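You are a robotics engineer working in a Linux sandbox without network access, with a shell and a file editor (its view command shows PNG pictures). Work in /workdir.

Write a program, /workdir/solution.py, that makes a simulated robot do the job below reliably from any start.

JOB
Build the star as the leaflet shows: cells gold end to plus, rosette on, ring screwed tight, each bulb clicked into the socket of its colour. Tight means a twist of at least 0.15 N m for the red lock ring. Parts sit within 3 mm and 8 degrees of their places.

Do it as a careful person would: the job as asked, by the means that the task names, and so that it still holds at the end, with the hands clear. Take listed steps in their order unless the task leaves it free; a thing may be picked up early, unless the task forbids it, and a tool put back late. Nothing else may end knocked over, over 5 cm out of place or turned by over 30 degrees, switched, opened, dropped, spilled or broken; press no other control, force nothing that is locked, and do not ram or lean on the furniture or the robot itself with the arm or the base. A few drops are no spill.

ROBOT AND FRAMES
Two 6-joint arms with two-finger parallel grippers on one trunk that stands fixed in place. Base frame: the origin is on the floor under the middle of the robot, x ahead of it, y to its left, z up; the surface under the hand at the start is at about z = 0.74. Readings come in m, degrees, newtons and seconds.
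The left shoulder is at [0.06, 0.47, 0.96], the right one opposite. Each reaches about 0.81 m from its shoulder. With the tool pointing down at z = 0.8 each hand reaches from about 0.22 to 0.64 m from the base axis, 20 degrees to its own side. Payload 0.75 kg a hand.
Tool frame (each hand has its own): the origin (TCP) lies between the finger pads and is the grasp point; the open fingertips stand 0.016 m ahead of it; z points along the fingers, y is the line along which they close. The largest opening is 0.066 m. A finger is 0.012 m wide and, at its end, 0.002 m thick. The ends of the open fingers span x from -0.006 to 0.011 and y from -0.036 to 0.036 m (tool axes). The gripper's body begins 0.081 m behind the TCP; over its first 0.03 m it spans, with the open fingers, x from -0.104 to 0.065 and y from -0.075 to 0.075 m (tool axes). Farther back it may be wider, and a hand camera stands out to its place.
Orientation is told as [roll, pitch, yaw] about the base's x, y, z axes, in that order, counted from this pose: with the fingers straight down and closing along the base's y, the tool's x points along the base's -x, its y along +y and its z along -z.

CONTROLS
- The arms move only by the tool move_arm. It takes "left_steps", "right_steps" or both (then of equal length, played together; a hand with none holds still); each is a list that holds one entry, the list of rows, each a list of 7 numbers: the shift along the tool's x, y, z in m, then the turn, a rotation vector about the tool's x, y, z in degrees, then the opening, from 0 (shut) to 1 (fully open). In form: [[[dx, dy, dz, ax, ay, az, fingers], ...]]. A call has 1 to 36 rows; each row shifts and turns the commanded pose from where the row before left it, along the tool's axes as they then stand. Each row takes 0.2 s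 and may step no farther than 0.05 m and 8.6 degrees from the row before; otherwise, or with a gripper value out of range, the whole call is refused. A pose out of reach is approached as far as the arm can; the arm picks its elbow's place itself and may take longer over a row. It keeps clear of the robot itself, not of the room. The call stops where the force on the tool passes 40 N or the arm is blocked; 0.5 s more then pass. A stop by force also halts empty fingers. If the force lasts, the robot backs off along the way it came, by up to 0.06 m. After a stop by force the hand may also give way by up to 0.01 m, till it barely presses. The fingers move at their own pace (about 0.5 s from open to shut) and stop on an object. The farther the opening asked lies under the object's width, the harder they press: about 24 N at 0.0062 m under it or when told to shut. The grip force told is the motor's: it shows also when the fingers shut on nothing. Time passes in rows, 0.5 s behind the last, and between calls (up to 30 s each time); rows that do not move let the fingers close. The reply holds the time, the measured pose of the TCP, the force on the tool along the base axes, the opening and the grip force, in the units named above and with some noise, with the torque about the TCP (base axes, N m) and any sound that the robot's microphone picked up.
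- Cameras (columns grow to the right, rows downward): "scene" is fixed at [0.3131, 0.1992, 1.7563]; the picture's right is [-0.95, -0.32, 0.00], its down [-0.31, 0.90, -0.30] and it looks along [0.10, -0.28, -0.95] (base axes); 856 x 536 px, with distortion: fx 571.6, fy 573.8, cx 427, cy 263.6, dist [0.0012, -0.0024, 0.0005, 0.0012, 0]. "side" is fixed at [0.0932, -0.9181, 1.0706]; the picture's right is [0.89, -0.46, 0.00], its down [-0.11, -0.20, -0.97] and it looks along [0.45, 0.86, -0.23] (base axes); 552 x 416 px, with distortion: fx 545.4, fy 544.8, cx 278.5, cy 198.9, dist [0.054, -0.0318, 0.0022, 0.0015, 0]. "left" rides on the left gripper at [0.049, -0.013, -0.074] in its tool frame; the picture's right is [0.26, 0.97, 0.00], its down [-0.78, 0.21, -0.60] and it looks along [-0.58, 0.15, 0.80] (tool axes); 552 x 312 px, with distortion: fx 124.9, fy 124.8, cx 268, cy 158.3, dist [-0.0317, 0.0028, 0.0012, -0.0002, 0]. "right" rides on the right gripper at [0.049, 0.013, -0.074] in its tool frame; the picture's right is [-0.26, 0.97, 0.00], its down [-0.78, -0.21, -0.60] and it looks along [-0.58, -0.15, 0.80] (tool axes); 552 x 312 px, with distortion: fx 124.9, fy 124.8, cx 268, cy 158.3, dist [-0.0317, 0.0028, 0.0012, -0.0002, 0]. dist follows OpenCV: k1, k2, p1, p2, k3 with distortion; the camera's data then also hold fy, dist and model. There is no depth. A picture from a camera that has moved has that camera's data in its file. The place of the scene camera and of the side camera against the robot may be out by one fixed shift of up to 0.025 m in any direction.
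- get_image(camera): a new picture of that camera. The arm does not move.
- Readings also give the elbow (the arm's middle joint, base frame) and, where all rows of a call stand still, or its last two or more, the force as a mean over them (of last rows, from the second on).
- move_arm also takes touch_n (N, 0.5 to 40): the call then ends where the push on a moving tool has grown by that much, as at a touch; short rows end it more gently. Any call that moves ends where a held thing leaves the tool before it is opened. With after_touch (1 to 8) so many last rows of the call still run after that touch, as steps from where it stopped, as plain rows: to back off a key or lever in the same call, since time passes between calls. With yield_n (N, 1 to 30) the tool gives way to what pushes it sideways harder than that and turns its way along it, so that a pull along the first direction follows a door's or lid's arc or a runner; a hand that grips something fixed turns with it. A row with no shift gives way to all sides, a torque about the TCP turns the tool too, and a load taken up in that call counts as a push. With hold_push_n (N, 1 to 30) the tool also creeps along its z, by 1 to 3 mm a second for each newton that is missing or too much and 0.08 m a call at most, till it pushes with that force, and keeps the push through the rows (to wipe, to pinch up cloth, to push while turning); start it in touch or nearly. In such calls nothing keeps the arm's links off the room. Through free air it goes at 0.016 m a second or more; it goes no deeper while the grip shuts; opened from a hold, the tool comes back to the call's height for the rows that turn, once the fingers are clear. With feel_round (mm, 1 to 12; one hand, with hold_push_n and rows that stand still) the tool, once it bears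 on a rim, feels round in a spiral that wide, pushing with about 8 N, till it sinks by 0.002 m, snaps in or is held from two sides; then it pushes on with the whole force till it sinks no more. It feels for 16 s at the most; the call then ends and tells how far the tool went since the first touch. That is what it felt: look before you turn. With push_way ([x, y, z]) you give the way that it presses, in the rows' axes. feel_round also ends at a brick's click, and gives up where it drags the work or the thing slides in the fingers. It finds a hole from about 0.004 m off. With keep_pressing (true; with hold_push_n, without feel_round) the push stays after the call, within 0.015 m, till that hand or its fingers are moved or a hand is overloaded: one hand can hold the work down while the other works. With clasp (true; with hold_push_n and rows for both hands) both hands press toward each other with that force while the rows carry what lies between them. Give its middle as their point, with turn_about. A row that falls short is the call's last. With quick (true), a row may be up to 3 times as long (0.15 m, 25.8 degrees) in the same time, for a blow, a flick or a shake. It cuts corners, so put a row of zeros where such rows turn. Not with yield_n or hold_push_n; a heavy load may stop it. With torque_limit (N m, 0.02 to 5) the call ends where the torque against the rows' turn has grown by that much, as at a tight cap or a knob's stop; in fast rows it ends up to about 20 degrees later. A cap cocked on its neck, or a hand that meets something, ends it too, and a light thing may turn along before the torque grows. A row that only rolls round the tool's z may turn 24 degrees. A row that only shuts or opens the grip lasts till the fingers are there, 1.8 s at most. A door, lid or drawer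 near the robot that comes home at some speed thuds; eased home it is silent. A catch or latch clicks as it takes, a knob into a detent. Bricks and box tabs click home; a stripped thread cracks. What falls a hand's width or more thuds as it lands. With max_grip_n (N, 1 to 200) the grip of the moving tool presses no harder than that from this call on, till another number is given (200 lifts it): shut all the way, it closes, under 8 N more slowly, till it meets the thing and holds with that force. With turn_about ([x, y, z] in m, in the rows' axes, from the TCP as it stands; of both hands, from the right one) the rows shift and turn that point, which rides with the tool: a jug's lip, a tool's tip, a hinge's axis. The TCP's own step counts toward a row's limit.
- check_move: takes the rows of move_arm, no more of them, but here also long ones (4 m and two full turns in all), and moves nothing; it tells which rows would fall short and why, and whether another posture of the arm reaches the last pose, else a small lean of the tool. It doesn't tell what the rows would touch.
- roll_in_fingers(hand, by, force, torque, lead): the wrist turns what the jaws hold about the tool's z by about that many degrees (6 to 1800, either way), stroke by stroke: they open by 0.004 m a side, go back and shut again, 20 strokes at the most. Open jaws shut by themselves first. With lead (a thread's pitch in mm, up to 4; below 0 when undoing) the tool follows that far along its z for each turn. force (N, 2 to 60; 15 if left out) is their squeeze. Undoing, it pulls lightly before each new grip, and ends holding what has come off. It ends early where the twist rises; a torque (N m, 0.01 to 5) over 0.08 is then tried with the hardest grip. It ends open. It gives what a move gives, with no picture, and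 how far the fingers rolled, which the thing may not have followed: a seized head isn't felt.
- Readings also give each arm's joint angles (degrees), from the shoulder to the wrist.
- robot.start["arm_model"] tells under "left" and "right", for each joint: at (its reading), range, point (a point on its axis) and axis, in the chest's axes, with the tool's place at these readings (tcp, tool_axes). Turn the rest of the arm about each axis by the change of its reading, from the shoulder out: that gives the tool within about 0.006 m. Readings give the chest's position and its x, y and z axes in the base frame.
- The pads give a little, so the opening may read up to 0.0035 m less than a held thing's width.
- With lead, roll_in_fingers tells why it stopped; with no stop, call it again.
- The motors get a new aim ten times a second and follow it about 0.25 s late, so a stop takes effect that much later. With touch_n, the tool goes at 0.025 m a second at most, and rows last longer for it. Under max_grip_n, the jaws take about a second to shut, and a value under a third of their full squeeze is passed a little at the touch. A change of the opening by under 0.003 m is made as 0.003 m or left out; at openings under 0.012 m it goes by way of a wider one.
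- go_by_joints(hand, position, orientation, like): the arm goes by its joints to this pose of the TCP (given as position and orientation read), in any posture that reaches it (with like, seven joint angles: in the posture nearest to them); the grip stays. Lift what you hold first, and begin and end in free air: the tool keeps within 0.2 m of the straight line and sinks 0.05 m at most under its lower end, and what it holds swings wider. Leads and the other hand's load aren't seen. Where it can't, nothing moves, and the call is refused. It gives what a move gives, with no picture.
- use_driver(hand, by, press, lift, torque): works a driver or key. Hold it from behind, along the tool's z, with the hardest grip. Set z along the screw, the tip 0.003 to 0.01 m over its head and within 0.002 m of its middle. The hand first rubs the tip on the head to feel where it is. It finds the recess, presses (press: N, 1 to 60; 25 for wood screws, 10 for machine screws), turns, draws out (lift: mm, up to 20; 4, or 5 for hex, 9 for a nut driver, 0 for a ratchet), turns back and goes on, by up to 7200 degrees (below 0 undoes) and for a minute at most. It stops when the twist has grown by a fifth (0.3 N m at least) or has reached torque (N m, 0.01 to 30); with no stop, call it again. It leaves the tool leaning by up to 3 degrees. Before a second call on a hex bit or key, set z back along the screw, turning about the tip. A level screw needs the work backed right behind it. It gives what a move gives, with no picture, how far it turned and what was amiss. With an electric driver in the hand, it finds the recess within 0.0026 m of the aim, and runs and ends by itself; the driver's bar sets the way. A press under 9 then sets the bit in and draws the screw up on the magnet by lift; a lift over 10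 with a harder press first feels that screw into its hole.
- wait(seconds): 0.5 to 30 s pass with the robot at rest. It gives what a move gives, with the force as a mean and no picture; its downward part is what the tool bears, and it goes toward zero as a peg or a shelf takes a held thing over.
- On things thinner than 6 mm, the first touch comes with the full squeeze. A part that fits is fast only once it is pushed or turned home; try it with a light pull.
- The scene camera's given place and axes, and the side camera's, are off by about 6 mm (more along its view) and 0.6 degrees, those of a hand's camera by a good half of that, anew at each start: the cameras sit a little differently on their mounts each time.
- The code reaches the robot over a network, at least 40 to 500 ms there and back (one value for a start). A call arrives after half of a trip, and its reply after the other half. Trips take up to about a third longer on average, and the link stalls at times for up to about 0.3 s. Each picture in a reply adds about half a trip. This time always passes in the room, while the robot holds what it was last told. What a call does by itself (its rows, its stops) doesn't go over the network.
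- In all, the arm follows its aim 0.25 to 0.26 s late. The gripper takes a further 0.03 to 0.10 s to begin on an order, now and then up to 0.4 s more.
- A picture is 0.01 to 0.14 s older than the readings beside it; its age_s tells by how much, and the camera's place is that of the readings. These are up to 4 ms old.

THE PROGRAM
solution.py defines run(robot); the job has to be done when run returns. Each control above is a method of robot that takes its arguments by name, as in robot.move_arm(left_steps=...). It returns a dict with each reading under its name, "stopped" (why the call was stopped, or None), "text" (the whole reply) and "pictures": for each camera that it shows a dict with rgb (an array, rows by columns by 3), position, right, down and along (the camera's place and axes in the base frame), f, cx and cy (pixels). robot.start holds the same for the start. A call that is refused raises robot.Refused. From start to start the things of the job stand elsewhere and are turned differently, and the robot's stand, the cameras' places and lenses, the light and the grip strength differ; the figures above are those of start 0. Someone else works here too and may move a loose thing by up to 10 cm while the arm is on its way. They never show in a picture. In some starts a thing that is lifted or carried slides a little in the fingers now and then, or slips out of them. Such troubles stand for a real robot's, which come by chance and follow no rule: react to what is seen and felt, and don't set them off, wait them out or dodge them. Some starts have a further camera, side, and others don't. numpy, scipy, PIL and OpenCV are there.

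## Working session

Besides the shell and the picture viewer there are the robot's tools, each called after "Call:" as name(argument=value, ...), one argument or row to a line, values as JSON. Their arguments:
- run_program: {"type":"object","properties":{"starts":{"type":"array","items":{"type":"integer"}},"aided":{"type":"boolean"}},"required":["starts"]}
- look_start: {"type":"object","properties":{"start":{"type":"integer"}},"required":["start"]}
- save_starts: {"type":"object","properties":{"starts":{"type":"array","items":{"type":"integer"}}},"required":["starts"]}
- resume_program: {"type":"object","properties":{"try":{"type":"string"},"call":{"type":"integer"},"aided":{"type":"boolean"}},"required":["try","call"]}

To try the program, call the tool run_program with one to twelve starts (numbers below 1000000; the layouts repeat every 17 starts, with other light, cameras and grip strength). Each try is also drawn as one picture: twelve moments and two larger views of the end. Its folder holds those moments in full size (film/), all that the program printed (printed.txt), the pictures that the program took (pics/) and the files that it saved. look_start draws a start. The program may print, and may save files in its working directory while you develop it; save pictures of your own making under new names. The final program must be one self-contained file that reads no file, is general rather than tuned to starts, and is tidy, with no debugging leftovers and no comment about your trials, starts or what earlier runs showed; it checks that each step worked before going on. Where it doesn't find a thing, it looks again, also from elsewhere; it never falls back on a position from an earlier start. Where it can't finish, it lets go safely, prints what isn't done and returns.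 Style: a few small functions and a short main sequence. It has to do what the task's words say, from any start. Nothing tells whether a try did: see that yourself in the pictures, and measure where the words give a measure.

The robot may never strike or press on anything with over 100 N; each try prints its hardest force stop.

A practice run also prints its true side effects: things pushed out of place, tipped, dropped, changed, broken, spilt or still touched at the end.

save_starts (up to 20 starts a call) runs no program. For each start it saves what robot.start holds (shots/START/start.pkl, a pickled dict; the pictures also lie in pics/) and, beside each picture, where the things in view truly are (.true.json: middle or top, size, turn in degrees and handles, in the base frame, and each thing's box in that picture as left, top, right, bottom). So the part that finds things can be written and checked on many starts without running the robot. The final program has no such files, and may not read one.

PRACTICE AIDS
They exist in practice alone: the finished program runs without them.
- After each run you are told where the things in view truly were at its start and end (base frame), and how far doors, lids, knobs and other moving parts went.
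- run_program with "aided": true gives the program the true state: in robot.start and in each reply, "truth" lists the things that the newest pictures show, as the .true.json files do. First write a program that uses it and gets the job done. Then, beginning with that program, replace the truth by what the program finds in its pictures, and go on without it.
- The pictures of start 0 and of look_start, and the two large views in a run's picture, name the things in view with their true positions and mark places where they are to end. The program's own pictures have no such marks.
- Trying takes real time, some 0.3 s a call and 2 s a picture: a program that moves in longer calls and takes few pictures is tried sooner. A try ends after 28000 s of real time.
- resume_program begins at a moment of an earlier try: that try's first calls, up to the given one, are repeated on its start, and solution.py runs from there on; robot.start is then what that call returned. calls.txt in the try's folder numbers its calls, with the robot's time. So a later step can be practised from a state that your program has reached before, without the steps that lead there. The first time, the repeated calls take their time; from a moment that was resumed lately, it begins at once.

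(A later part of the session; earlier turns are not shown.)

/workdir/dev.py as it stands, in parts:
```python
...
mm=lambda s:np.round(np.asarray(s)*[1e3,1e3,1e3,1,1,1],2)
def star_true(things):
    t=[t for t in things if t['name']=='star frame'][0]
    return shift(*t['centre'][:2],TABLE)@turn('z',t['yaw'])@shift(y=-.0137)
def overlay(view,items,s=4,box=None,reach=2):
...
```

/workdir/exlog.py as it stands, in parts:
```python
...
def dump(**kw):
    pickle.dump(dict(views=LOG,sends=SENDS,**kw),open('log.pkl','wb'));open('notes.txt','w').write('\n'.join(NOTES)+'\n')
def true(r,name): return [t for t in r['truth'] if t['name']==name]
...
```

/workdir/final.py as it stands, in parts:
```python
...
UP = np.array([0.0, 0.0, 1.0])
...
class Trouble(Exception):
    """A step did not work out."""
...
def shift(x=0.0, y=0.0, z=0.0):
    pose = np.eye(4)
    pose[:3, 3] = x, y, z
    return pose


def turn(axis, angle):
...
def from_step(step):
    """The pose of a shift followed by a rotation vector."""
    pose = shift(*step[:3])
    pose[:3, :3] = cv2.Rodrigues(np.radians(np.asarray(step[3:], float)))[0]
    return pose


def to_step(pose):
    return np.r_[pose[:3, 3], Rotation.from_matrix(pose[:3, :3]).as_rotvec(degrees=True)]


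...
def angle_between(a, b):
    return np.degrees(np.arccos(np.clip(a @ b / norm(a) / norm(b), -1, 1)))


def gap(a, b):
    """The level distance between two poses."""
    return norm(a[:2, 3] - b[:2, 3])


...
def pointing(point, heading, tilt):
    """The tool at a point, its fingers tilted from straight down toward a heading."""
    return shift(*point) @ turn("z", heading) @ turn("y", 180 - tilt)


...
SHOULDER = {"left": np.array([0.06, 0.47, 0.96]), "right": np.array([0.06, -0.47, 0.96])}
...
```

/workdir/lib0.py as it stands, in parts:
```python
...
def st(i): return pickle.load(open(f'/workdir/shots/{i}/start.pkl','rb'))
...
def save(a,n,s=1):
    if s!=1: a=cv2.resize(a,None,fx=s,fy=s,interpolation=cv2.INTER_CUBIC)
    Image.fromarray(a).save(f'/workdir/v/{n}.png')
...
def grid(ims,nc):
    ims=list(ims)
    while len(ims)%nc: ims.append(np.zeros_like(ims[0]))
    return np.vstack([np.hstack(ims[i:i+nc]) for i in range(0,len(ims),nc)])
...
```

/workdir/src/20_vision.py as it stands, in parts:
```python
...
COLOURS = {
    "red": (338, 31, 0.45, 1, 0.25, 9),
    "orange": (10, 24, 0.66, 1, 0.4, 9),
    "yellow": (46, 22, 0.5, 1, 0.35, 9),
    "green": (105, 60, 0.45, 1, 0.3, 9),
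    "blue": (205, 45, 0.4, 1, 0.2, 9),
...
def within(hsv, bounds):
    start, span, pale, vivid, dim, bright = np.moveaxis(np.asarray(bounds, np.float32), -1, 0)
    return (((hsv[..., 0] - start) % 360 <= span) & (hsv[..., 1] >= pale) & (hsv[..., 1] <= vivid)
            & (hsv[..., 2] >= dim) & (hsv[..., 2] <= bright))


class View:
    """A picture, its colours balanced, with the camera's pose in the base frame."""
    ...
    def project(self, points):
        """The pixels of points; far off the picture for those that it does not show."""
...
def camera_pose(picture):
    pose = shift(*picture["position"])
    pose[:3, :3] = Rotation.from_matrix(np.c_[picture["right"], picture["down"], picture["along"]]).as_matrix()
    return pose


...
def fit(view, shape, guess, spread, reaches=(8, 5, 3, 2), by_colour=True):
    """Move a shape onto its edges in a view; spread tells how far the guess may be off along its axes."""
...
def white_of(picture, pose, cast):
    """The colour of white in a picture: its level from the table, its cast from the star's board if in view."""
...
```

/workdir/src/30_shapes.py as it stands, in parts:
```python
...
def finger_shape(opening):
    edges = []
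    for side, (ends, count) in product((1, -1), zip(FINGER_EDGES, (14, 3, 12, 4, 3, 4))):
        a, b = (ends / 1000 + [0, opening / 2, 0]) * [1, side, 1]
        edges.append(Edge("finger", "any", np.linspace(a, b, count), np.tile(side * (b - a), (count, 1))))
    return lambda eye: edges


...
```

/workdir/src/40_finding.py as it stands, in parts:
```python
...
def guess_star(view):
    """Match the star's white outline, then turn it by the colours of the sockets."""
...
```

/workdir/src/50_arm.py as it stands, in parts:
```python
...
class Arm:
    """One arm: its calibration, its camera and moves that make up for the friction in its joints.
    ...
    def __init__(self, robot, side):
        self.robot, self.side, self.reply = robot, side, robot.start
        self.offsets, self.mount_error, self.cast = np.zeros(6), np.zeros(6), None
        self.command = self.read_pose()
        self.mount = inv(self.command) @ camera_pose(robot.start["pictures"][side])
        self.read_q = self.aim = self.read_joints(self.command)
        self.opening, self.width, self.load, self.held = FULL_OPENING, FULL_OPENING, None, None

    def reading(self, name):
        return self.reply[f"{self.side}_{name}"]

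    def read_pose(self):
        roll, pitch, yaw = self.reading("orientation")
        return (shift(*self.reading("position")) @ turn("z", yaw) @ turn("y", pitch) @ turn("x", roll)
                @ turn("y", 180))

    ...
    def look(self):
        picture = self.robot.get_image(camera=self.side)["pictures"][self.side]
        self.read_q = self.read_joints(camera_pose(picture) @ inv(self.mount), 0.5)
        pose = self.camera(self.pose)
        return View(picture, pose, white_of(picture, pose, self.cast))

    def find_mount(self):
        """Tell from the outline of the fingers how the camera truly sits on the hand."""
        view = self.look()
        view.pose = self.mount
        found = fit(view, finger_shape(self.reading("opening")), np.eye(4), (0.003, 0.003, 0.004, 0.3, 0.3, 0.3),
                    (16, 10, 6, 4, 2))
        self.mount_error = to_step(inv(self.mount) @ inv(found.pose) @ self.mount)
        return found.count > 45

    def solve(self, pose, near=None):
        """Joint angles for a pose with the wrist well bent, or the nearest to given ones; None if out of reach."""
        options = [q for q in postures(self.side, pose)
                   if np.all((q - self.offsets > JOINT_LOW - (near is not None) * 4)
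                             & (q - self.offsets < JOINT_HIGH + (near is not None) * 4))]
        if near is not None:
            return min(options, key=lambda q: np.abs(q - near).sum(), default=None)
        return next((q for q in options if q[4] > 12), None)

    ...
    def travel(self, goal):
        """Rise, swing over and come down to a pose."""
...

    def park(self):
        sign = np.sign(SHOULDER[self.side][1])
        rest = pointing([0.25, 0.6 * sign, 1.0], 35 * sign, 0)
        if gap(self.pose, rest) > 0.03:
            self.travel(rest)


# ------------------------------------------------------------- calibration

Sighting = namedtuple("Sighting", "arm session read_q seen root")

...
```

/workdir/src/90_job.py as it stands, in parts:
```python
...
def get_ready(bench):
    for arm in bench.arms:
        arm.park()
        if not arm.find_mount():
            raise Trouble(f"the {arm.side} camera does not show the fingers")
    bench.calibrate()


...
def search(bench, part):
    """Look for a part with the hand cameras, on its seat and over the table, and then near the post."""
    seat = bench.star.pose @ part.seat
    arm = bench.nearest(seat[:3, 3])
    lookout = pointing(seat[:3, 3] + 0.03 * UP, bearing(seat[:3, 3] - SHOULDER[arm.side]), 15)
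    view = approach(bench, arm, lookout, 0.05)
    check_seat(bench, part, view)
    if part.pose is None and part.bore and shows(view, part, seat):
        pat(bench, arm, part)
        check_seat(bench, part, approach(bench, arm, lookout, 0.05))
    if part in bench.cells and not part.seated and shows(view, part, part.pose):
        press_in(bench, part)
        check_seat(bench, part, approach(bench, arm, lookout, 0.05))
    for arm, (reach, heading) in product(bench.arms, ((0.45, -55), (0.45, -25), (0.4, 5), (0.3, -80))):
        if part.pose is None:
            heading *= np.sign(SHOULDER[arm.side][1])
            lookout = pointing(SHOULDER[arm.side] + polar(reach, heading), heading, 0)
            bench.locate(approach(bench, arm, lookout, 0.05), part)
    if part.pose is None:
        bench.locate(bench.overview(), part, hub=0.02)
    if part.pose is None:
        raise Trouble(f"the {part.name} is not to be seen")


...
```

```bash
cd /workdir; ls runs/064_start322/pics | tr '\n' ' '; cat runs/064_start322/pics/002_left.json; python3 - <<'EOF'
from PIL import Image, ImageDraw
import glob
d='runs/064_start322/pics/'
fs=[d+'000_left.png',d+'000_right.png']+sorted(glob.glob(d+'0*_left.png'))[1:3]
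im=Image.new('RGB',(2*828,2*468))
for i,n in enumerate(fs):
    a=Image.open(n).convert('RGB').resize((828,468),Image.LANCZOS); ImageDraw.Draw(a).text((4,4),n,fill='yellow'); im.paste(a,((i%2)*828,(i//2)*468))
im.save('v/f322.png')
EOF
cat dev.py; cat lib0.py
```

```text
000_left.json 000_left.png 000_right.json 000_right.png 000_scene.json 000_scene.png 000_side.json 000_side.png 002_left.json 002_left.png 008_left.json 008_left.png 011_left.json 011_left.png 014_left.json 014_left.png 018_left.json 018_left.png 021_left.json 021_left.png 025_left.json 025_left.png 028_left.json 028_left.png 031_left.json 031_left.png 035_left.json 035_left.png 038_left.json 038_left.png 042_left.json 042_left.png {"position": [0.2166, 0.5631, 1.0741], "right": [-0.7652, 0.6435, -0.0207], "down": [0.5047, 0.6193, 0.6014], "along": [0.3997, 0.4497, -0.7987], "f": 124.9, "cx": 268.0, "cy": 158.3, "fy": 124.8, "dist": [-0.0317, 0.0028, 0.0012, -0.0002, 0], "model": "radial", "age_s": 0.043}import glob,sys
for _f in sorted(glob.glob('/workdir/src/[0-9]*.py')): exec(compile(open(_f).read(),_f,'exec'))
from lib0 import *
np.set_printoptions(linewidth=200,suppress=True,precision=2)
mm=lambda s:np.round(np.asarray(s)*[1e3,1e3,1e3,1,1,1],2)
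def star_true(things):
    t=[t for t in things if t['name']=='star frame'][0]
    return shift(*t['centre'][:2],TABLE)@turn('z',t['yaw'])@shift(y=-.0137)
def overlay(view,items,s=4,box=None,reach=2):
    im=cv2.resize(view.picture['rgb'],None,fx=s,fy=s,interpolation=cv2.INTER_CUBIC);allu=[]
    for shape,pose in items:
        P,N,U,hit=find_edges(view,shape,pose,reach);u=view.project(apply(pose,P));allu.append(u[u[:,0]>-1e3])
        for a,b,h in zip(u,U,hit):
            if np.abs(a).max()<3000:
                cv2.circle(im,tuple(np.round((a+.5)*s-.5).astype(int).tolist()),1,(0,255,255) if h else (255,0,255),-1)
                if h: cv2.line(im,tuple(np.round((a+.5)*s-.5).astype(int).tolist()),tuple(np.round((b+.5)*s-.5).astype(int).tolist()),(0,255,255))
    if box is None: return im
    if len(box)==2:
        c=np.concatenate(allu);c=(c.min(0)+c.max(0))/2 if len(c) else np.array([276,156]);H,W=view.rgb.shape[:2]
        x=int(np.clip(c[0]-box[0]/2,0,W-box[0]));y=int(np.clip(c[1]-box[1]/2,0,H-box[1]));box=(x,y,x+box[0],y+box[1])
    return im[box[1]*s:box[3]*s,box[0]*s:box[2]*s]
def mk(n): return make_bulb(n.split()[0]) if n.endswith('bulb') else {'penlight cell':lambda:make_cell('first',.04),'gold rosette':make_rosette,'red lock ring':make_ring}.get(n,lambda:None)()
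def view(v): return View(v['pic'],v['pose'],white_of(v['pic'],v['pose'],v.get('cast')))
def ideal(side):
    a=Arm.__new__(Arm);a.side=side;a.offsets=np.zeros(6);return a
def offline(path):
    """a Bench from a kept state, without a robot"""
    S=pickle.load(open(path,'rb'));s=st(0)
    class R: start=s
    b=Bench(R)
    for a,d in zip(b.arms,S['arms']): a.__dict__.update(d)
    for t,d in zip([b.star,*b.blocks,*b.parts],S['things']): t.__dict__.update(d)
    b.scene_pose=S['scene_pose'];b.home=S['home'];b.stars=S['stars'];return b

def note(*a): pass
import pickle,json,numpy as np,cv2
from PIL import Image
def st(i): return pickle.load(open(f'/workdir/shots/{i}/start.pkl','rb'))
def tr(i):
    out={}
    import glob
    L=[]
    for f in sorted(glob.glob(f'/workdir/shots/{i}/pics/*.true.json')):
        for t in json.load(open(f))['things']:
            if not any(u['name']==t['name'] and u['centre']==t['centre'] for u in L): L.append(t)
    return L
def save(a,n,s=1):
    if s!=1: a=cv2.resize(a,None,fx=s,fy=s,interpolation=cv2.INTER_CUBIC)
    Image.fromarray(a).save(f'/workdir/v/{n}.png')
def log(run):
    L=pickle.load(open(f'/workdir/runs/{run}/log.pkl','rb'));T={t[0]:t for t in L.get('truth',[])}
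    for v in L['views']:
        if v['pic']['rgb'].ndim<3: v['pic']['rgb']=cv2.imdecode(v['pic']['rgb'],1)
        if v.get('n') in T: v['truth'],v['time']=T[v['n']][2:4]
        if v.get('n') is not None: v['call']=v['n']-1+L.get('base',0)
    return L
def grid(ims,nc):
    ims=list(ims)
    while len(ims)%nc: ims.append(np.zeros_like(ims[0]))
    return np.vstack([np.hstack(ims[i:i+nc]) for i in range(0,len(ims),nc)])
def plot(series,w=330,h=260,title='',xr=None,yr=None):
    im=np.full((h,w,3),255,np.uint8)
    X=np.concatenate([np.asarray(s[0]) for s in series]);Y=np.concatenate([np.asarray(s[1]) for s in series])
    x0,x1=xr or (X.min(),X.max()+1e-9);y0,y1=yr or (Y.min(),Y.max()+1e-9)
    f=lambda x,y:(int(10+(x-x0)/(x1-x0)*(w-20)),int(h-10-(y-y0)/(y1-y0)*(h-30)))
    cv2.line(im,f(x0,0),f(x1,0),(200,200,200));cv2.line(im,f(0,y0),f(0,y1),(200,200,200))
    for s in series:
        pts=[f(x,y) for x,y in zip(s[0],s[1])]
        for p in pts: cv2.circle(im,p,2,s[2],-1)
        if len(s)>3: cv2.polylines(im,[np.array(pts)],False,s[2])
    cv2.putText(im,f'{title} x{x0:.1f}..{x1:.1f} y{y0:.2f}..{y1:.2f}',(3,13),0,.42,(0,0,0));cv2.rectangle(im,(0,0),(w-1,h-1),(0,0,0))
    return im
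```

View /workdir/v/f322.png

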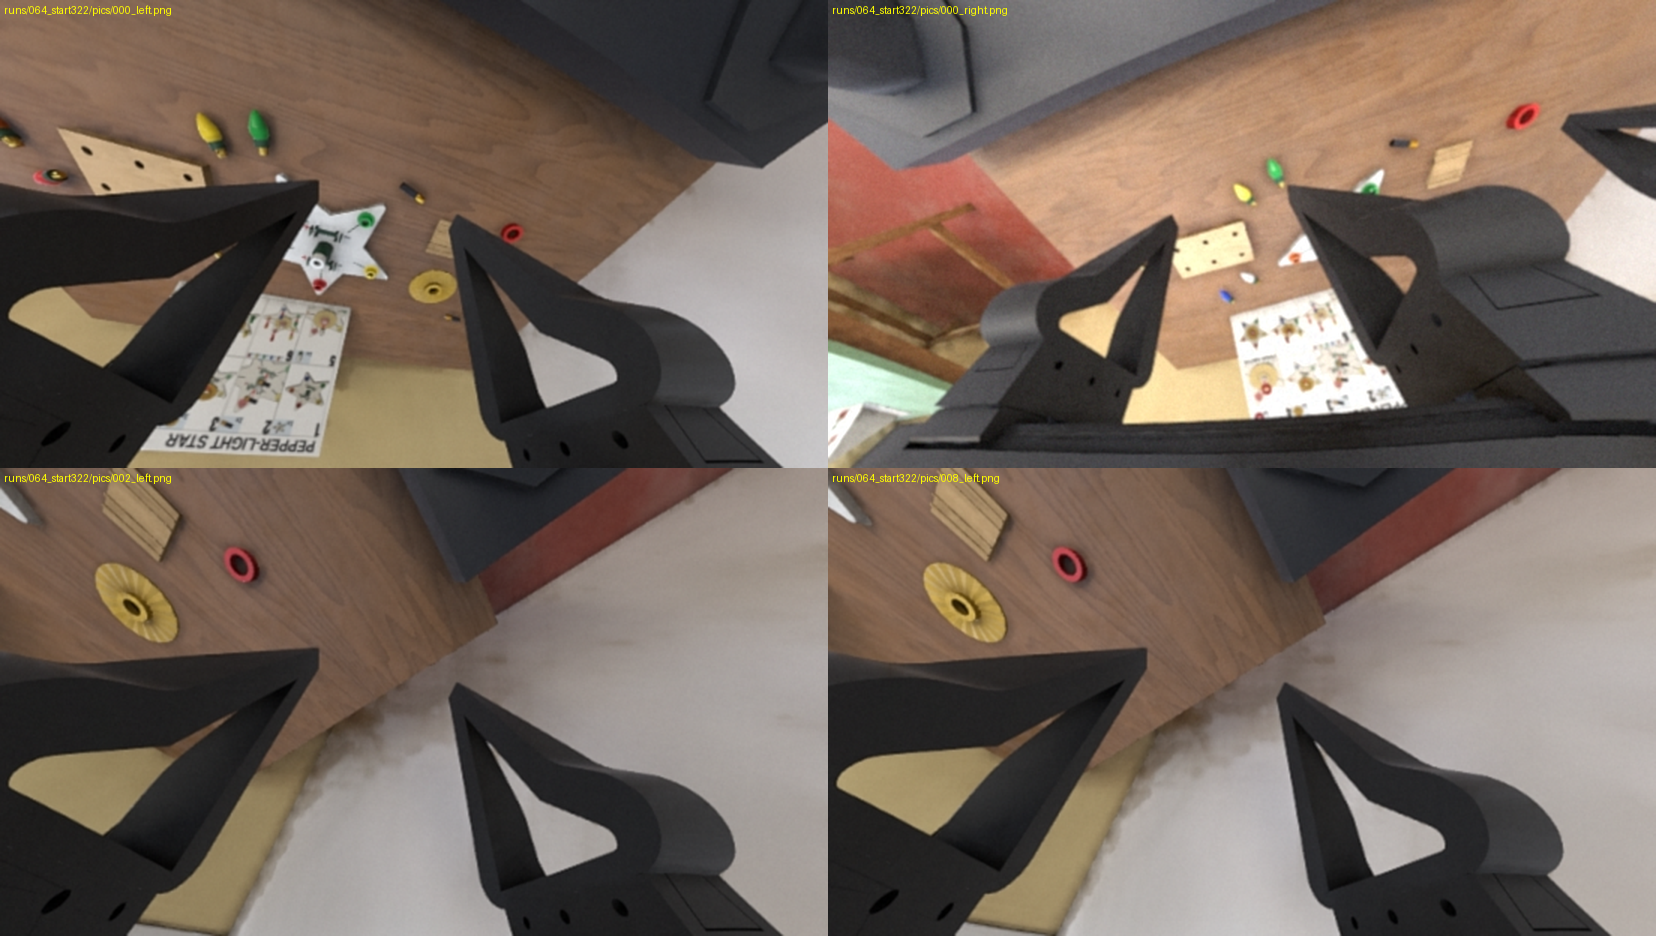

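```bash
cd /workdir && cat > t10.py <<'EOF'
from dev import *
def pic(path):
    p=json.load(open(path+'.json')); p['rgb']=np.array(Image.open(path+'.png').convert('RGB')); return p
def nominal(side):
    s=st(0); a=Arm.__new__(Arm); a.side=side; a.reply=s
    return inv(a.read_pose())@camera_pose(s['pictures'][side])
if __name__=='__main__':
    p=pic('runs/064_start322/pics/002_left'); pose=camera_pose(p); v=View(p,nominal('left'),white_of(p,pose,None))
    sh=finger_shape(0.066); ims=[overlay(v,[(sh,np.eye(4))],2,reach=16)]
    for spread,reaches in (((0.003,0.003,0.004,.3,.3,.3),(16,10,6,4,2)),((0.003,0.003,0.004,.3,.3,.3),(40,25,16,10,6,4,2)),((0.01,0.01,0.01,1,1,1),(40,25,16,10,6,4,2))):
        f=fit(v,sh,np.eye(4),spread,reaches); print(f.count,f.share,mm(to_step(inv(v.pose)@inv(f.pose)@v.pose)))
        ims.append(overlay(v,[(sh,f.pose)],2))
    save(grid(ims,2),'f322b',.75)
    print(json.load(open('runs/064_start322/pics/000_left.json')));print(json.load(open('runs/064_start321/pics/000_left.json')))
EOF
python3 t10.py
```

```text
30 0.375 [ 4.88  1.24  1.74  0.03  0.23 -0.34]
71 0.922077922077922 [ 6.65 -0.4  10.11  0.14  0.37  0.12]
73 0.9605263157894737 [ 6.34 -0.26 10.32  0.37  0.59  0.11]
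{'position': [0.2851, 0.1068, 1.074], 'right': [-0.2552, 0.9669, 0.0101], 'down': [0.7807, 0.1998, 0.5921], 'along': [0.5705, 0.159, -0.8057], 'f': 124.9, 'cx': 268.0, 'cy': 158.3, 'fy': 124.8, 'dist': [-0.0317, 0.0028, 0.0012, -0.0002, 0], 'model': 'radial', 'age_s': 0.027}
{'position': [0.2619, 0.1581, 1.1496], 'right': [-0.2538, 0.9672, 0.0123], 'down': [0.781, 0.1974, 0.5924], 'along': [0.5705, 0.16, -0.8055], 'f': 124.9, 'cx': 268.0, 'cy': 158.3, 'fy': 124.8, 'dist': [-0.0317, 0.0028, 0.0012, -0.0002, 0], 'model': 'radial', 'age_s': 0.048}
```

View /workdir/v/f322b.png

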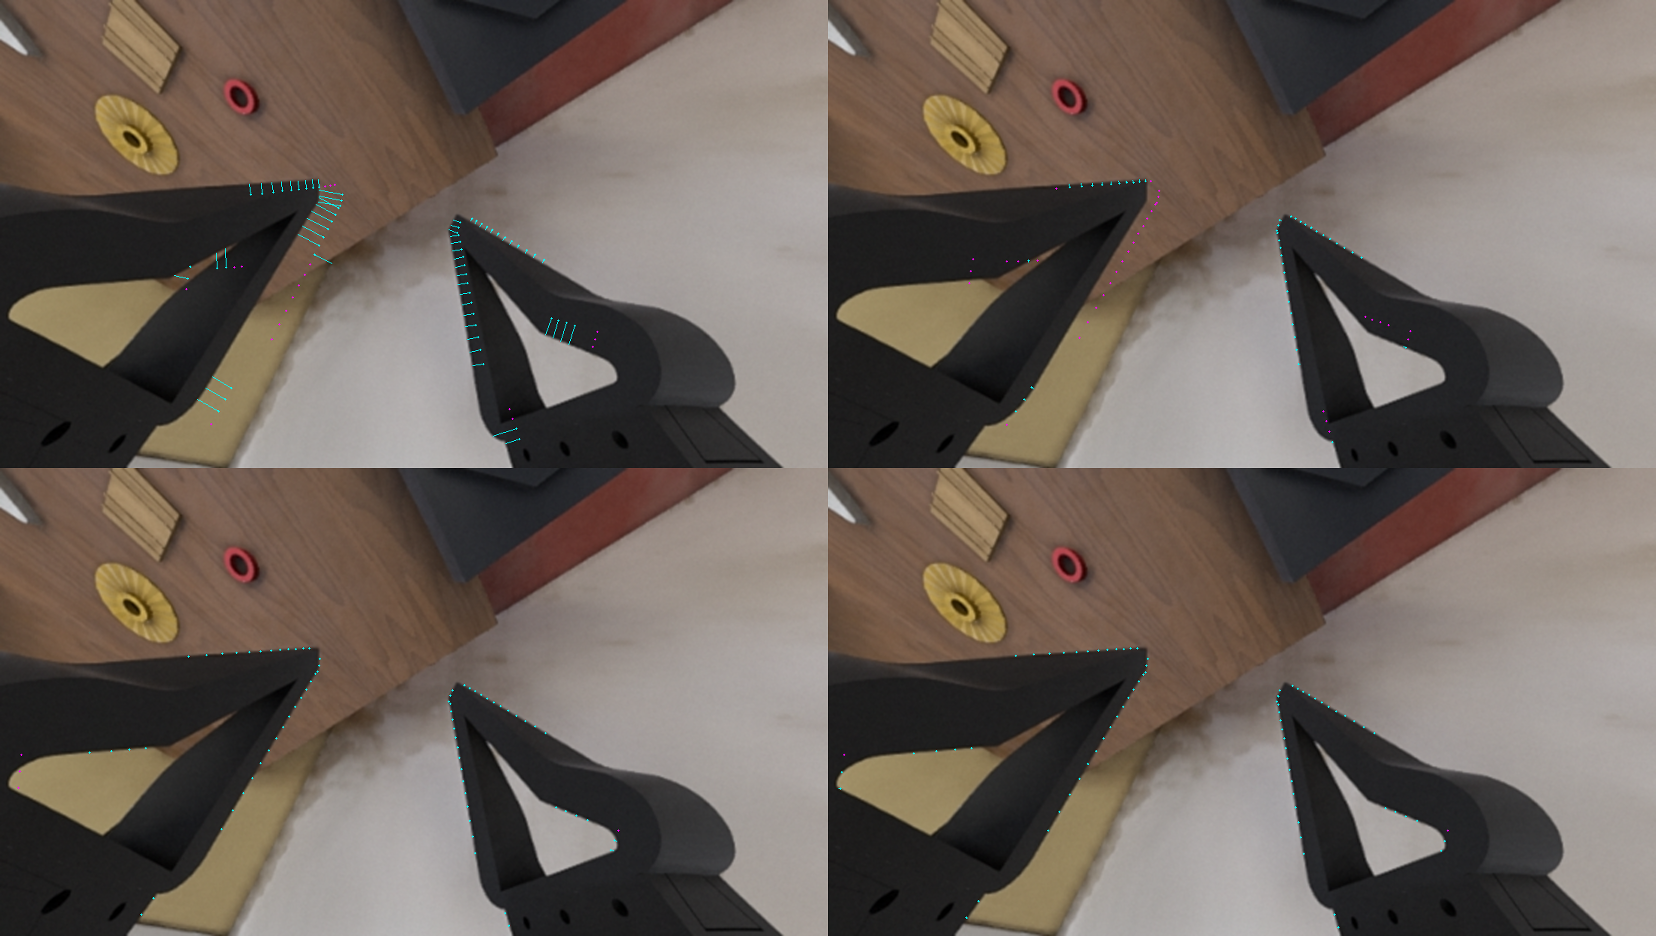

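```bash
cd /workdir && cat > t11.py <<'EOF'
from t10 import *
import os,time
M={s:nominal(s) for s in SHOULDER}; sh=finger_shape(0.066)
paths=[f[:-4] for f in sorted(glob.glob('shots/*/pics/000_left.png')+glob.glob('shots/*/pics/000_right.png'))]
for d in sorted(glob.glob('runs/04[39]_*')+glob.glob('runs/050_*')+glob.glob('runs/06[34]_*')):
    for s in SHOULDER:
        fs=sorted(glob.glob(d+f'/pics/0*_{s}.png')); paths+=[f[:-4] for f in fs[:2]]
out=[];t0=time.time()
for path in paths:
    side=path.split('_')[-1]; p=pic(path); v=View(p,M[side],white_of(p,camera_pose(p),None))
    e=lambda f:to_step(inv(v.pose)@inv(f.pose)@v.pose)
    old=fit(v,sh,np.eye(4),(0.003,0.003,0.004,.3,.3,.3),(16,10,6,4,2))
    wide=fit(v,sh,np.eye(4),(0.004,0.004,0.006,.3,.3,.3),(40,25,16,10,6,4,2))
    multi=max((fit(v,sh,shift(*g),(0.004,0.004,0.006,.3,.3,.3),(40,25,16,10,6,4,2)) for g in [(0,0,0),*(.008*np.r_[np.eye(3),-np.eye(3)])]),key=lambda f:f.count)
    out.append((path,old.count,wide.count,multi.count,e(old),e(wide),e(multi)))
pickle.dump(out,open('mount.pkl','wb'))
C=np.array([o[1:4] for o in out]);print(len(C),time.time()-t0);print(np.percentile(C,[0,1,5,25,50,75],axis=0))
E=np.array([o[6] for o in out]);print('sd',mm(E.std(0)),'max',mm(np.abs(E).max(0)),'mean',mm(E.mean(0)))
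for o in out:
    if min(o[1:4])<58 or norm((o[4]-o[6])[:3])>.0008 or norm((o[5]-o[6])[:3])>.0008: print(o[0],o[1:4],mm(o[4])[:3],mm(o[5])[:3],mm(o[6]))
EOF
python3 t11.py
```

```text
495 195.79474687576294
[[30.   63.   64.  ]
 [65.   66.   66.94]
 [70.   70.   70.  ]
 [74.   74.   74.  ]
 [76.   76.   76.  ]
 [77.   77.   77.  ]]
sd [2.   2.19 3.81 0.18 0.12 0.18] max [ 6.78  7.58 11.05  0.53  0.44  0.66] mean [0.19 0.33 0.72 0.06 0.12 0.02]
runs/064_start322/pics/000_left (30, 71, 73) [4.61 1.92 0.44] [ 6.73 -0.4  10.11] [ 6.78 -0.3  10.32  0.25  0.34  0.18]
runs/064_start322/pics/002_left (30, 73, 73) [4.88 1.24 1.74] [ 6.65 -0.34 10.29] [ 6.65 -0.34 10.29  0.24  0.37  0.13]
```

```bash
cd /workdir && python3 - <<'EOF'
import re
p='src/50_arm.py'; s=open(p).read()
old=s[s.index('    def find_mount(self):'):s.index('    def solve(self')]
new='''    def find_mount(self):
        """Tell from the outline of the fingers, against one backdrop or another, how the camera sits on the hand."""
        for roll in (0, 60, -60):
            self.travel(self.rest @ turn("z", roll))
            view = self.look()
            view.pose = self.mount
            found = fit(view, finger_shape(self.reading("opening")), np.eye(4), (0.004, 0.004, 0.006, 0.3, 0.3, 0.3),
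                        (40, 25, 16, 10, 6, 4, 2))
            if found.count > 45:
                self.mount_error = to_step(inv(self.mount) @ inv(found.pose) @ self.mount)
                return
        raise Trouble(f"the {self.side} camera does not show the fingers")

'''
s=s.replace(old,new)
old=s[s.index('    def park(self):'):s.index('\n\n# ------------------------------------------------------------- calibration')]
new='''    def park(self):
        if gap(self.pose, self.rest) > 0.03:
            self.travel(self.rest)
'''
s=s.replace(old,new)
s=s.replace('''        self.robot, self.side, self.reply = robot, side, robot.start
''','''        self.robot, self.side, self.reply = robot, side, robot.start
        self.outward = np.sign(SHOULDER[side][1])
        self.rest = pointing([0.25, 0.6 * self.outward, 1.0], 35 * self.outward, 0)
''')
open(p,'w').write(s)
p='src/90_job.py'; s=open(p).read()
s=s.replace('''        arm.park()
        if not arm.find_mount():
            raise Trouble(f"the {arm.side} camera does not show the fingers")
''','''        arm.find_mount()
''')
s=s.replace('''            heading *= np.sign(SHOULDER[arm.side][1])
''','''            heading *= arm.outward
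''')
open(p,'w').write(s)
EOF
grep -n "outward" src/*.py; cat ev3.py; cat exrun.py exhelp.py mkres.py; du -sh shots runs; df -h . | tail -1
```

```text
src/50_arm.py:45:        self.outward = np.sign(SHOULDER[side][1])
src/50_arm.py:46:        self.rest = pointing([0.25, 0.6 * self.outward, 1.0], 35 * self.outward, 0)
src/70_bench.py:59:                outward = bearing(before[:3, 3] - SHOULDER[arm.side])
src/70_bench.py:61:                    poses = (pointing(before[:3, 3] * [1, 1, 0] - polar(short + more, outward, -height),
src/70_bench.py:62:                                      outward + heading, tilt) @ turn("z", roll) for more in np.arange(0, 0.3, 0.02))
src/90_job.py:78:            heading *= arm.outward
"""ev3.py a b: survey on start pictures vs truth"""
import sys,time
from dev import *
import dev
Arm.park=lambda s:None
def one(i):
    S=st(i);T=tr(i)
    class R: start=S;Refused=KeyError
    b=Bench(R);p=S['pictures']['scene'];P=camera_pose(p);v=View(p,P,white_of(p,P,None));out=[]
    true=star_true(T);f=fit(v,star_shape,true,(.02,.02,.02,.6,.6,4),(16,12,8,5,3,2));g=find(v,b.star,**AFAR)
    if g is None or gap(g,f.pose)>.005: out.append(f'STAR {g is not None} share {f.share:.2f}')
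    b.scene_pose=true@inv(f.pose)@P if f.share>.25 else P;b.set_star(true)
    b.scene=lambda:View(p,b.scene_pose,white_of(p,b.scene_pose,None));v=b.scene();b.overview=lambda:v
    b.survey()
    for t in T:
        n=t['name'];c=np.array(t['centre'])
        cand=[k for k in b.blocks+b.parts if (k.name in n or n=='penlight cell' and k in b.cells)]
        if not cand: continue
        d=min((norm(k.pose[:2,3]-c[:2]) for k in cand if k.pose is not None),default=None)
        if d is None or d>.012:
            r=max(t['size'][:2])/2+.004 if 'bulb' not in n or 'holder' in n else .03
            pts=c+polar(np.linspace(.2,1,4)[:,None]*r,np.arange(0,360,20));h=v.colours(pts)
            dark=((h[...,2]<.36)&(h[...,1]<.3)).mean()
            wrong=[k for k in cand if k.pose is not None and min(norm(k.pose[:2,3]-u['centre'][:2]) for u in T if u['name']==n)>.012]
            if dark<.08 or wrong: out.append(f"{n} dark {dark:.2f} "+(f"WRONG {wrong[0].pose[:2,3]} for {c[:2]}" if wrong else 'missed'))
    names={t['name'] for t in T}
    for k in b.blocks+b.parts:
        if k.pose is not None and not any(k.name in n or n=='penlight cell' and k in b.cells for n in names): out.append(f'{k.name} unlisted at {k.pose[:2,3]}')
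    return out
if __name__=='__main__':
    for i in eval(sys.argv[1]):
        o=one(i)
        if o: print(i,'; '.join(o),flush=True)
_run=run;_do_next=do_next;_Bench=Bench;K=[0]
def do_next(b,tries):
    K[0]+=1
    TAG[0]=steps_left(b)[0][0]
    keep(b,f'k{K[0]}',k=K[0]);note('k',K[0],'t',max(a.reply['time'] for a in b.arms))
    if STOP(b,K[0]): let_go(b);raise StopIteration
    if 'HOOK' in globals(): HOOK(b,K[0])
    return _do_next(b,tries)
def run(robot):
    global Bench
    ROBOT[0]=robot;LOUD[0]=False
    gi=robot.get_image
    def get_image(**k):
        r=gi(**k);TR.append((robot._n,k['camera'],r.get('truth'),r.get('time')))
        if 'heard' in r['text']: note('HEARD IN PICTURE',r['text'][-200:])
        return r
    robot.get_image=get_image
    if STATE:
        b,S=restore(robot);K[0]=S['k']-1;Bench=lambda r:b
    try: _run(robot)
    except StopIteration: print('stopped early')
    finally:
        for v in LOG: v['pic']=dict(v['pic'],rgb=cv2.imencode('.png',v['pic']['rgb'])[1])
        dump(truth=TR,base=BASE[0])
TR=[]

def snap(robot,tag,cams=('side',)):
    for c in cams:
        try: LOG.append(dict(h=c,pic=robot.get_image(camera=c)['pictures'][c],tag=tag))
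        except robot.Refused: pass
def err(a,T,pt=(0,0,0)): return np.round((apply(a.pose,pt)-apply(T,pt))*1e3,1)
def heard(a): return [l.replace('; the commanded pose is now the measured one','') for l in a.reply['text'].split('\n') if not l.startswith(('left','right','chest','time'))]
def keep(b,name='state',**kw):
    n=b.robot._n-1+BASE[0];note('kept',name)
    pickle.dump(dict(n=n,arms=[{k:x for k,x in a.__dict__.items() if k not in('robot','reply','load')} for a in b.arms],
      things=[{k:x for k,x in t.__dict__.items() if k in('pose','seated','width','floor','clicked','seat')} for t in [b.star,*b.blocks,*b.parts]],scene_pose=b.scene_pose,stars=b.stars,home=b.home,tight=b.tight,order=[u.name for u in b.bulbs],
      sightings=[(b.arms.index(s.arm),*s[1:]) for s in b.sightings],**kw),open(f'{name}.pkl','wb'))
def restore(robot):
    S=pickle.loads(STATE);ROBOT[0]=robot;BASE[0]=S['n']
    class R:
        start=dict(robot.start,pictures={k:dict(position=[0,0,0],right=[1,0,0],down=[0,1,0],along=[0,0,1]) for k in('left','right','scene')})
    b=Bench(R);b.robot=robot
    for a,d in zip(b.arms,S['arms']): a.__dict__.update(d);a.robot=robot;a.reply=robot.start
    for t,d in zip([b.star,*b.blocks,*b.parts],S['things']): t.__dict__.update(d)
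    b.scene_pose,b.stars=S['scene_pose'],S['stars'];b.sightings=[Sighting(b.arms[s[0]],*s[1:]) for s in S['sightings']]
    b.home=S['home'];b.tight=S.get('tight',S['k']>7)
    if 'order' in S: b.bulbs.sort(key=lambda u:S['order'].index(u.name))
    return b,S
def residuals(b):
    r=np.array([mm(to_step(inv(s.arm.camera(forward(s.arm.side,s.read_q+s.arm.offsets))@s.seen)@b.stars[s.session])) for s in b.sightings])
    note('cal',len(r),'rms',np.sqrt((r**2).mean(0)),'max',np.abs(r).max(0),'z',round(b.stars[0][2,3]*1e3,1),[a.offsets.round(1) for a in b.arms])
"""mkres.py state.pkl|- exp.py : build solution.py for an experiment, with an embedded state if resumed"""
import sys,base64,glob,pickle
src=''.join(open(f).read() for f in sorted(glob.glob('src/[0-9]*.py')))
st='' if sys.argv[1]=='-' else base64.b64encode(open(sys.argv[1],'rb').read()).decode()
if st: print('resume at call',pickle.load(open(sys.argv[1],'rb'))['n'])
open('solution.py','w').write(src+open('exlog.py').read()+open('exhelp.py').read()+f'\nimport base64\nSTATE=base64.b64decode("{st}")\n'+open(sys.argv[2]).read()+'STOP=lambda b,k:'+(sys.argv[3] if len(sys.argv)>3 else 'False')+'\n')
compile(open('solution.py').read(),'solution.py','exec')
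590M	shots
5.5G	runs
/dev/vda        252G  8.0G   74G  10% /
```

```bash
cd /workdir && sed -i 's/self\.outward/self.sign/g; s/arm\.outward/arm.sign/' src/50_arm.py src/90_job.py && python3 build.py /tmp/s.py | grep -v "unused local"; cat shots/200/pics/000_scene.json; python3 -c "
import json;d=json.load(open('shots/200/pics/000_left.true.json'));print(d.keys());print(d['things'][0])"
```

```text
unused globals set()
unread attrs set()
unused methods set()
1661 lines; longest 120 ; over 120: 0
{"position": [0.3369, -0.1404, 1.8269], "right": [0.6064, -0.7951, 0.0], "down": [-0.7896, -0.6022, -0.1182], "along": [0.094, 0.0717, -0.993], "f": 437.1, "cx": 427.0, "cy": 263.6, "fy": 438.8, "dist": [0.0012, -0.0024, 0.0005, 0.0012, 0], "model": "radial", "age_s": 0.13}dict_keys(['time_s', 'things'])
{'name': 'star frame', 'centre': [0.599, -0.017, 0.771], 'size': [0.301, 0.286, 0.063], 'yaw': -97.0, 'tilt': 0, 'foot_top_z': [0.74, 0.803], 'box': [208, 139, 253, 184]}
```

Call:
save_starts(
  starts=[400,401,402,403,404,405,406,407,408,409,410,411,412,413,414,415,416,417,418,419],
)

```text
shots/400: start.pkl, pics/000_scene.true.json, pics/000_right.true.json, pics/000_left.true.json, pics/000_side.true.json
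shots/401: start.pkl, pics/000_scene.true.json, pics/000_right.true.json, pics/000_left.true.json, pics/000_side.true.json
shots/402: start.pkl, pics/000_scene.true.json, pics/000_right.true.json, pics/000_left.true.json, pics/000_side.true.json
shots/403: start.pkl, pics/000_scene.true.json, pics/000_right.true.json, pics/000_left.true.json, pics/000_side.true.json
shots/404: start.pkl, pics/000_scene.true.json, pics/000_right.true.json, pics/000_left.true.json, pics/000_side.true.json
shots/405: start.pkl, pics/000_scene.true.json, pics/000_right.true.json, pics/000_left.true.json, pics/000_side.true.json
shots/406: start.pkl, pics/000_scene.true.json, pics/000_right.true.json, pics/000_left.true.json, pics/000_side.true.json
shots/407: start.pkl, pics/000_scene.true.json, pics/000_right.true.json, pics/000_left.true.json, pics/000_side.true.json
shots/408: start.pkl, pics/000_scene.true.json, pics/000_right.true.json, pics/000_left.true.json, pics/000_side.true.json
shots/409: start.pkl, pics/000_scene.true.json, pics/000_right.true.json, pics/000_left.true.json, pics/000_side.true.json
shots/410: start.pkl, pics/000_scene.true.json, pics/000_right.true.json, pics/000_left.true.json, pics/000_side.true.json
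shots/411: start.pkl, pics/000_scene.true.json, pics/000_right.true.json, pics/000_left.true.json, pics/000_side.true.json
shots/412: start.pkl, pics/000_scene.true.json, pics/000_right.true.json, pics/000_left.true.json, pics/000_side.true.json
shots/413: start.pkl, pics/000_scene.true.json, pics/000_right.true.json, pics/000_left.true.json, pics/000_side.true.json
shots/414: start.pkl, pics/000_scene.true.json, pics/000_right.true.json, pics/000_left.true.json, pics/000_side.true.json
shots/415: start.pkl, pics/000_scene.true.json, pics/000_right.true.json, pics/000_left.true.json, pics/000_side.true.json
shots/416: start.pkl, pics/000_scene.true.json, pics/000_right.true.json, pics/000_left.true.json, pics/000_side.true.json
shots/417: start.pkl, pics/000_scene.true.json, pics/000_right.true.json, pics/000_left.true.json, pics/000_side.true.json
shots/418: start.pkl, pics/000_scene.true.json, pics/000_right.true.json, pics/000_left.true.json, pics/000_side.true.json
shots/419: start.pkl, pics/000_scene.true.json, pics/000_right.true.json, pics/000_left.true.json, pics/000_side.true.json
```

```bash
cd /workdir && cat > tails.py <<'EOF'
"""tails.py 'range(..)' : metrics of saved starts, to pick the most extreme ones"""
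from t10 import *
import os
M={s:nominal(s) for s in SHOULDER}; sh=finger_shape(0.066)
def quality(p,pose):
    w=white_of(p,pose,None); g=p['rgb'].astype(np.float32); v=View(p,pose,w)
    hsv=cv2.cvtColor(v.rgb,cv2.COLOR_RGB2HSV); wood=cv2.erode(within(hsv,COLOURS['table']).astype(np.uint8),np.ones((3,3)))>0
    hp=g-cv2.GaussianBlur(g,(0,0),1.2); noise=np.median(np.abs(hp[wood]))/w.mean()*100 if wood.any() else np.nan
    y=cv2.GaussianBlur(g.mean(2),(0,0),.5); e1=np.hypot(cv2.Sobel(y,-1,1,0),cv2.Sobel(y,-1,0,1)); y2=cv2.GaussianBlur(y,(0,0),2); e2=np.hypot(cv2.Sobel(y2,-1,1,0),cv2.Sobel(y2,-1,0,1))
    return dict(level=w.mean(),rb=w[0]/w[2],g=w[1]/np.sqrt(w[0]*w[2]),noise=noise,sharp=np.percentile(e1,99.5)/np.percentile(e2,99.5))
def one(i):
    S=st(i);true=star_true(tr(i));o={}
    p=S['pictures']['scene'];P=camera_pose(p);v=View(p,P,white_of(p,P,None));f=fit(v,star_shape,true,(.02,.02,.02,.6,.6,4),(16,12,8,5,3,2))
    o.update({'s_'+k:x for k,x in quality(p,P).items()});o['s_err']=norm((f.pose-true)[:3,3])*1e3;o['s_px']=p['f']/norm(P[:3,3]-[.45,0,.74]);o['s_tilt']=angle_between(P[:3,2],-UP)
    u=v.project(np.array([[x,y,.75] for x in (.28,.75) for y in (-.58,.55)]));o['s_margin']=min(u.min(),(np.array([856,536])-u).min())
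    for side in SHOULDER:
        p=S['pictures'][side];P=camera_pose(p);v=View(p,M[side],white_of(p,P,None))
        f=fit(v,sh,np.eye(4),(0.004,0.004,0.006,.3,.3,.3),(40,25,16,10,6,4,2));e=to_step(inv(v.pose)@inv(f.pose)@v.pose)
        o.update({side[0]+'_'+k:x for k,x in quality(p,P).items()})
        for k,x in zip('xyz',e): o[side[0]+'_m'+k]=x*1e3
        v.pose=P@from_step(e);fs=[fit(v,star_shape,g,(.02,.02,.015,5,5,6),(10,7,7,4,3,2)) for g in (true,guess_star(v))];f=max(fs,key=lambda f:f.count)
        d=to_step(inv(true)@f.pose);ok=f.count>70
        o[side[0]+'_shift']=norm(d[:3])*1e3 if ok else np.nan;o[side[0]+'_rot']=norm(d[3:]) if ok else np.nan
    return o
if __name__=='__main__':
    D=pickle.load(open('tails.pkl','rb')) if os.path.exists('tails.pkl') else {}
    for i in eval(sys.argv[1]):
        if i not in D: D[i]=one(i)
    pickle.dump(D,open('tails.pkl','wb'))
    for k in next(iter(D.values())):
        a=sorted((o[k],i) for i,o in D.items() if np.isfinite(o[k]));f=lambda L:' '.join(f'{i}:{x:.2f}' for x,i in L)
        print(f'{k:9s} n{len(a)} med {a[len(a)//2][0]:.2f} | lo',f(a[:3]),'| hi',f(a[:-4:-1]))
EOF
python3 tails.py '[*range(200,300),*range(400,420)]'; python3 ev3.py 'range(400,420)'
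```

```text
s_level   n120 med 221.01 | lo 288:179.01 225:185.24 282:186.20 | hi 236:271.16 237:263.19 238:259.20
s_rb      n120 med 1.05 | lo 229:0.87 214:0.91 203:0.95 | hi 263:1.53 251:1.23 206:1.13
s_g       n120 med 1.00 | lo 263:0.95 216:0.97 236:0.97 | hi 408:1.03 229:1.02 400:1.02
s_noise   n120 med 0.63 | lo 271:0.41 238:0.45 253:0.47 | hi 288:1.02 268:0.95 279:0.95
s_sharp   n120 med 2.50 | lo 216:2.13 403:2.14 269:2.15 | hi 215:2.91 274:2.87 265:2.86
s_err     n120 med 17.13 | lo 246:2.63 209:3.22 408:3.76 | hi 236:32.24 207:31.71 263:30.08
s_px      n120 med 482.47 | lo 225:340.51 416:354.81 251:371.96 | hi 415:625.38 267:619.86 254:592.48
s_tilt    n120 med 13.79 | lo 227:3.06 412:3.92 250:4.46 | hi 259:23.09 222:22.99 401:22.93
s_margin  n120 med 33.33 | lo 415:-219.33 238:-168.02 211:-157.90 | hi 251:160.35 233:136.90 406:135.62
l_level   n120 med 204.76 | lo 242:153.87 266:158.88 402:165.21 | hi 236:265.28 202:261.34 255:254.85
l_rb      n120 med 1.07 | lo 237:0.96 287:0.97 273:0.99 | hi 250:1.28 216:1.26 259:1.19
l_g       n120 med 1.00 | lo 403:0.97 250:0.97 282:0.97 | hi 203:1.02 261:1.02 254:1.01
l_noise   n120 med 0.50 | lo 272:0.32 259:0.32 299:0.32 | hi 242:0.92 266:0.85 250:0.85
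l_sharp   n120 med 2.12 | lo 406:1.67 296:1.72 295:1.73 | hi 268:2.58 263:2.49 416:2.49
l_mx      n120 med 0.26 | lo 212:-5.39 209:-4.21 215:-4.19 | hi 412:7.16 293:4.76 290:4.63
l_my      n120 med 0.79 | lo 288:-7.58 270:-6.06 289:-4.46 | hi 295:5.02 202:4.88 290:4.79
l_mz      n120 med 0.63 | lo 415:-8.00 401:-7.98 409:-7.97 | hi 273:11.03 402:9.95 242:8.99
l_shift   n107 med 17.43 | lo 234:3.38 251:6.76 268:8.28 | hi 203:61.44 228:46.67 289:43.16
l_rot     n107 med 3.78 | lo 244:1.44 293:1.45 278:1.45 | hi 267:8.54 284:7.63 403:7.31
r_level   n120 med 259.69 | lo 285:187.86 234:200.63 412:213.36 | hi 233:365.91 400:327.51 406:310.83
r_rb      n120 med 1.05 | lo 252:0.95 238:0.96 265:0.96 | hi 277:1.19 209:1.19 260:1.17
r_g       n120 med 1.01 | lo 407:0.98 235:0.98 287:0.98 | hi 219:1.04 251:1.03 213:1.03
r_noise   n120 med 0.43 | lo 233:0.24 239:0.25 401:0.27 | hi 285:0.79 403:0.69 219:0.65
r_sharp   n120 med 2.10 | lo 202:1.70 253:1.71 401:1.73 | hi 295:2.54 218:2.50 236:2.48
r_mx      n120 med 0.21 | lo 242:-5.33 299:-4.70 241:-4.42 | hi 235:6.07 410:4.59 206:4.58
r_my      n120 med 0.03 | lo 231:-5.15 254:-3.78 214:-3.37 | hi 296:4.41 414:4.25 211:4.25
r_mz      n120 med 0.60 | lo 403:-7.53 283:-7.48 219:-7.46 | hi 402:10.13 280:8.74 289:8.51
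r_shift   n70 med 17.08 | lo 278:7.60 295:8.70 201:8.71 | hi 294:47.78 416:40.55 220:36.51
r_rot     n70 med 3.46 | lo 215:2.26 419:2.30 266:2.30 | hi 294:6.82 254:6.14 203:6.00
400 cell rest dark 0.90 WRONG [ 0.53 -0.14] for [0.47 0.34]
401 penlight cell dark 0.78 WRONG [0.6  0.31] for [ 0.38 -0.12]
411 STAR False share 0.39
413 cell rest dark 0.74 WRONG [ 0.81 -0.59] for [0.47 0.34]
```

```bash
cd /workdir && python3 mkres.py - exrun.py
```

```text
(no output)
```

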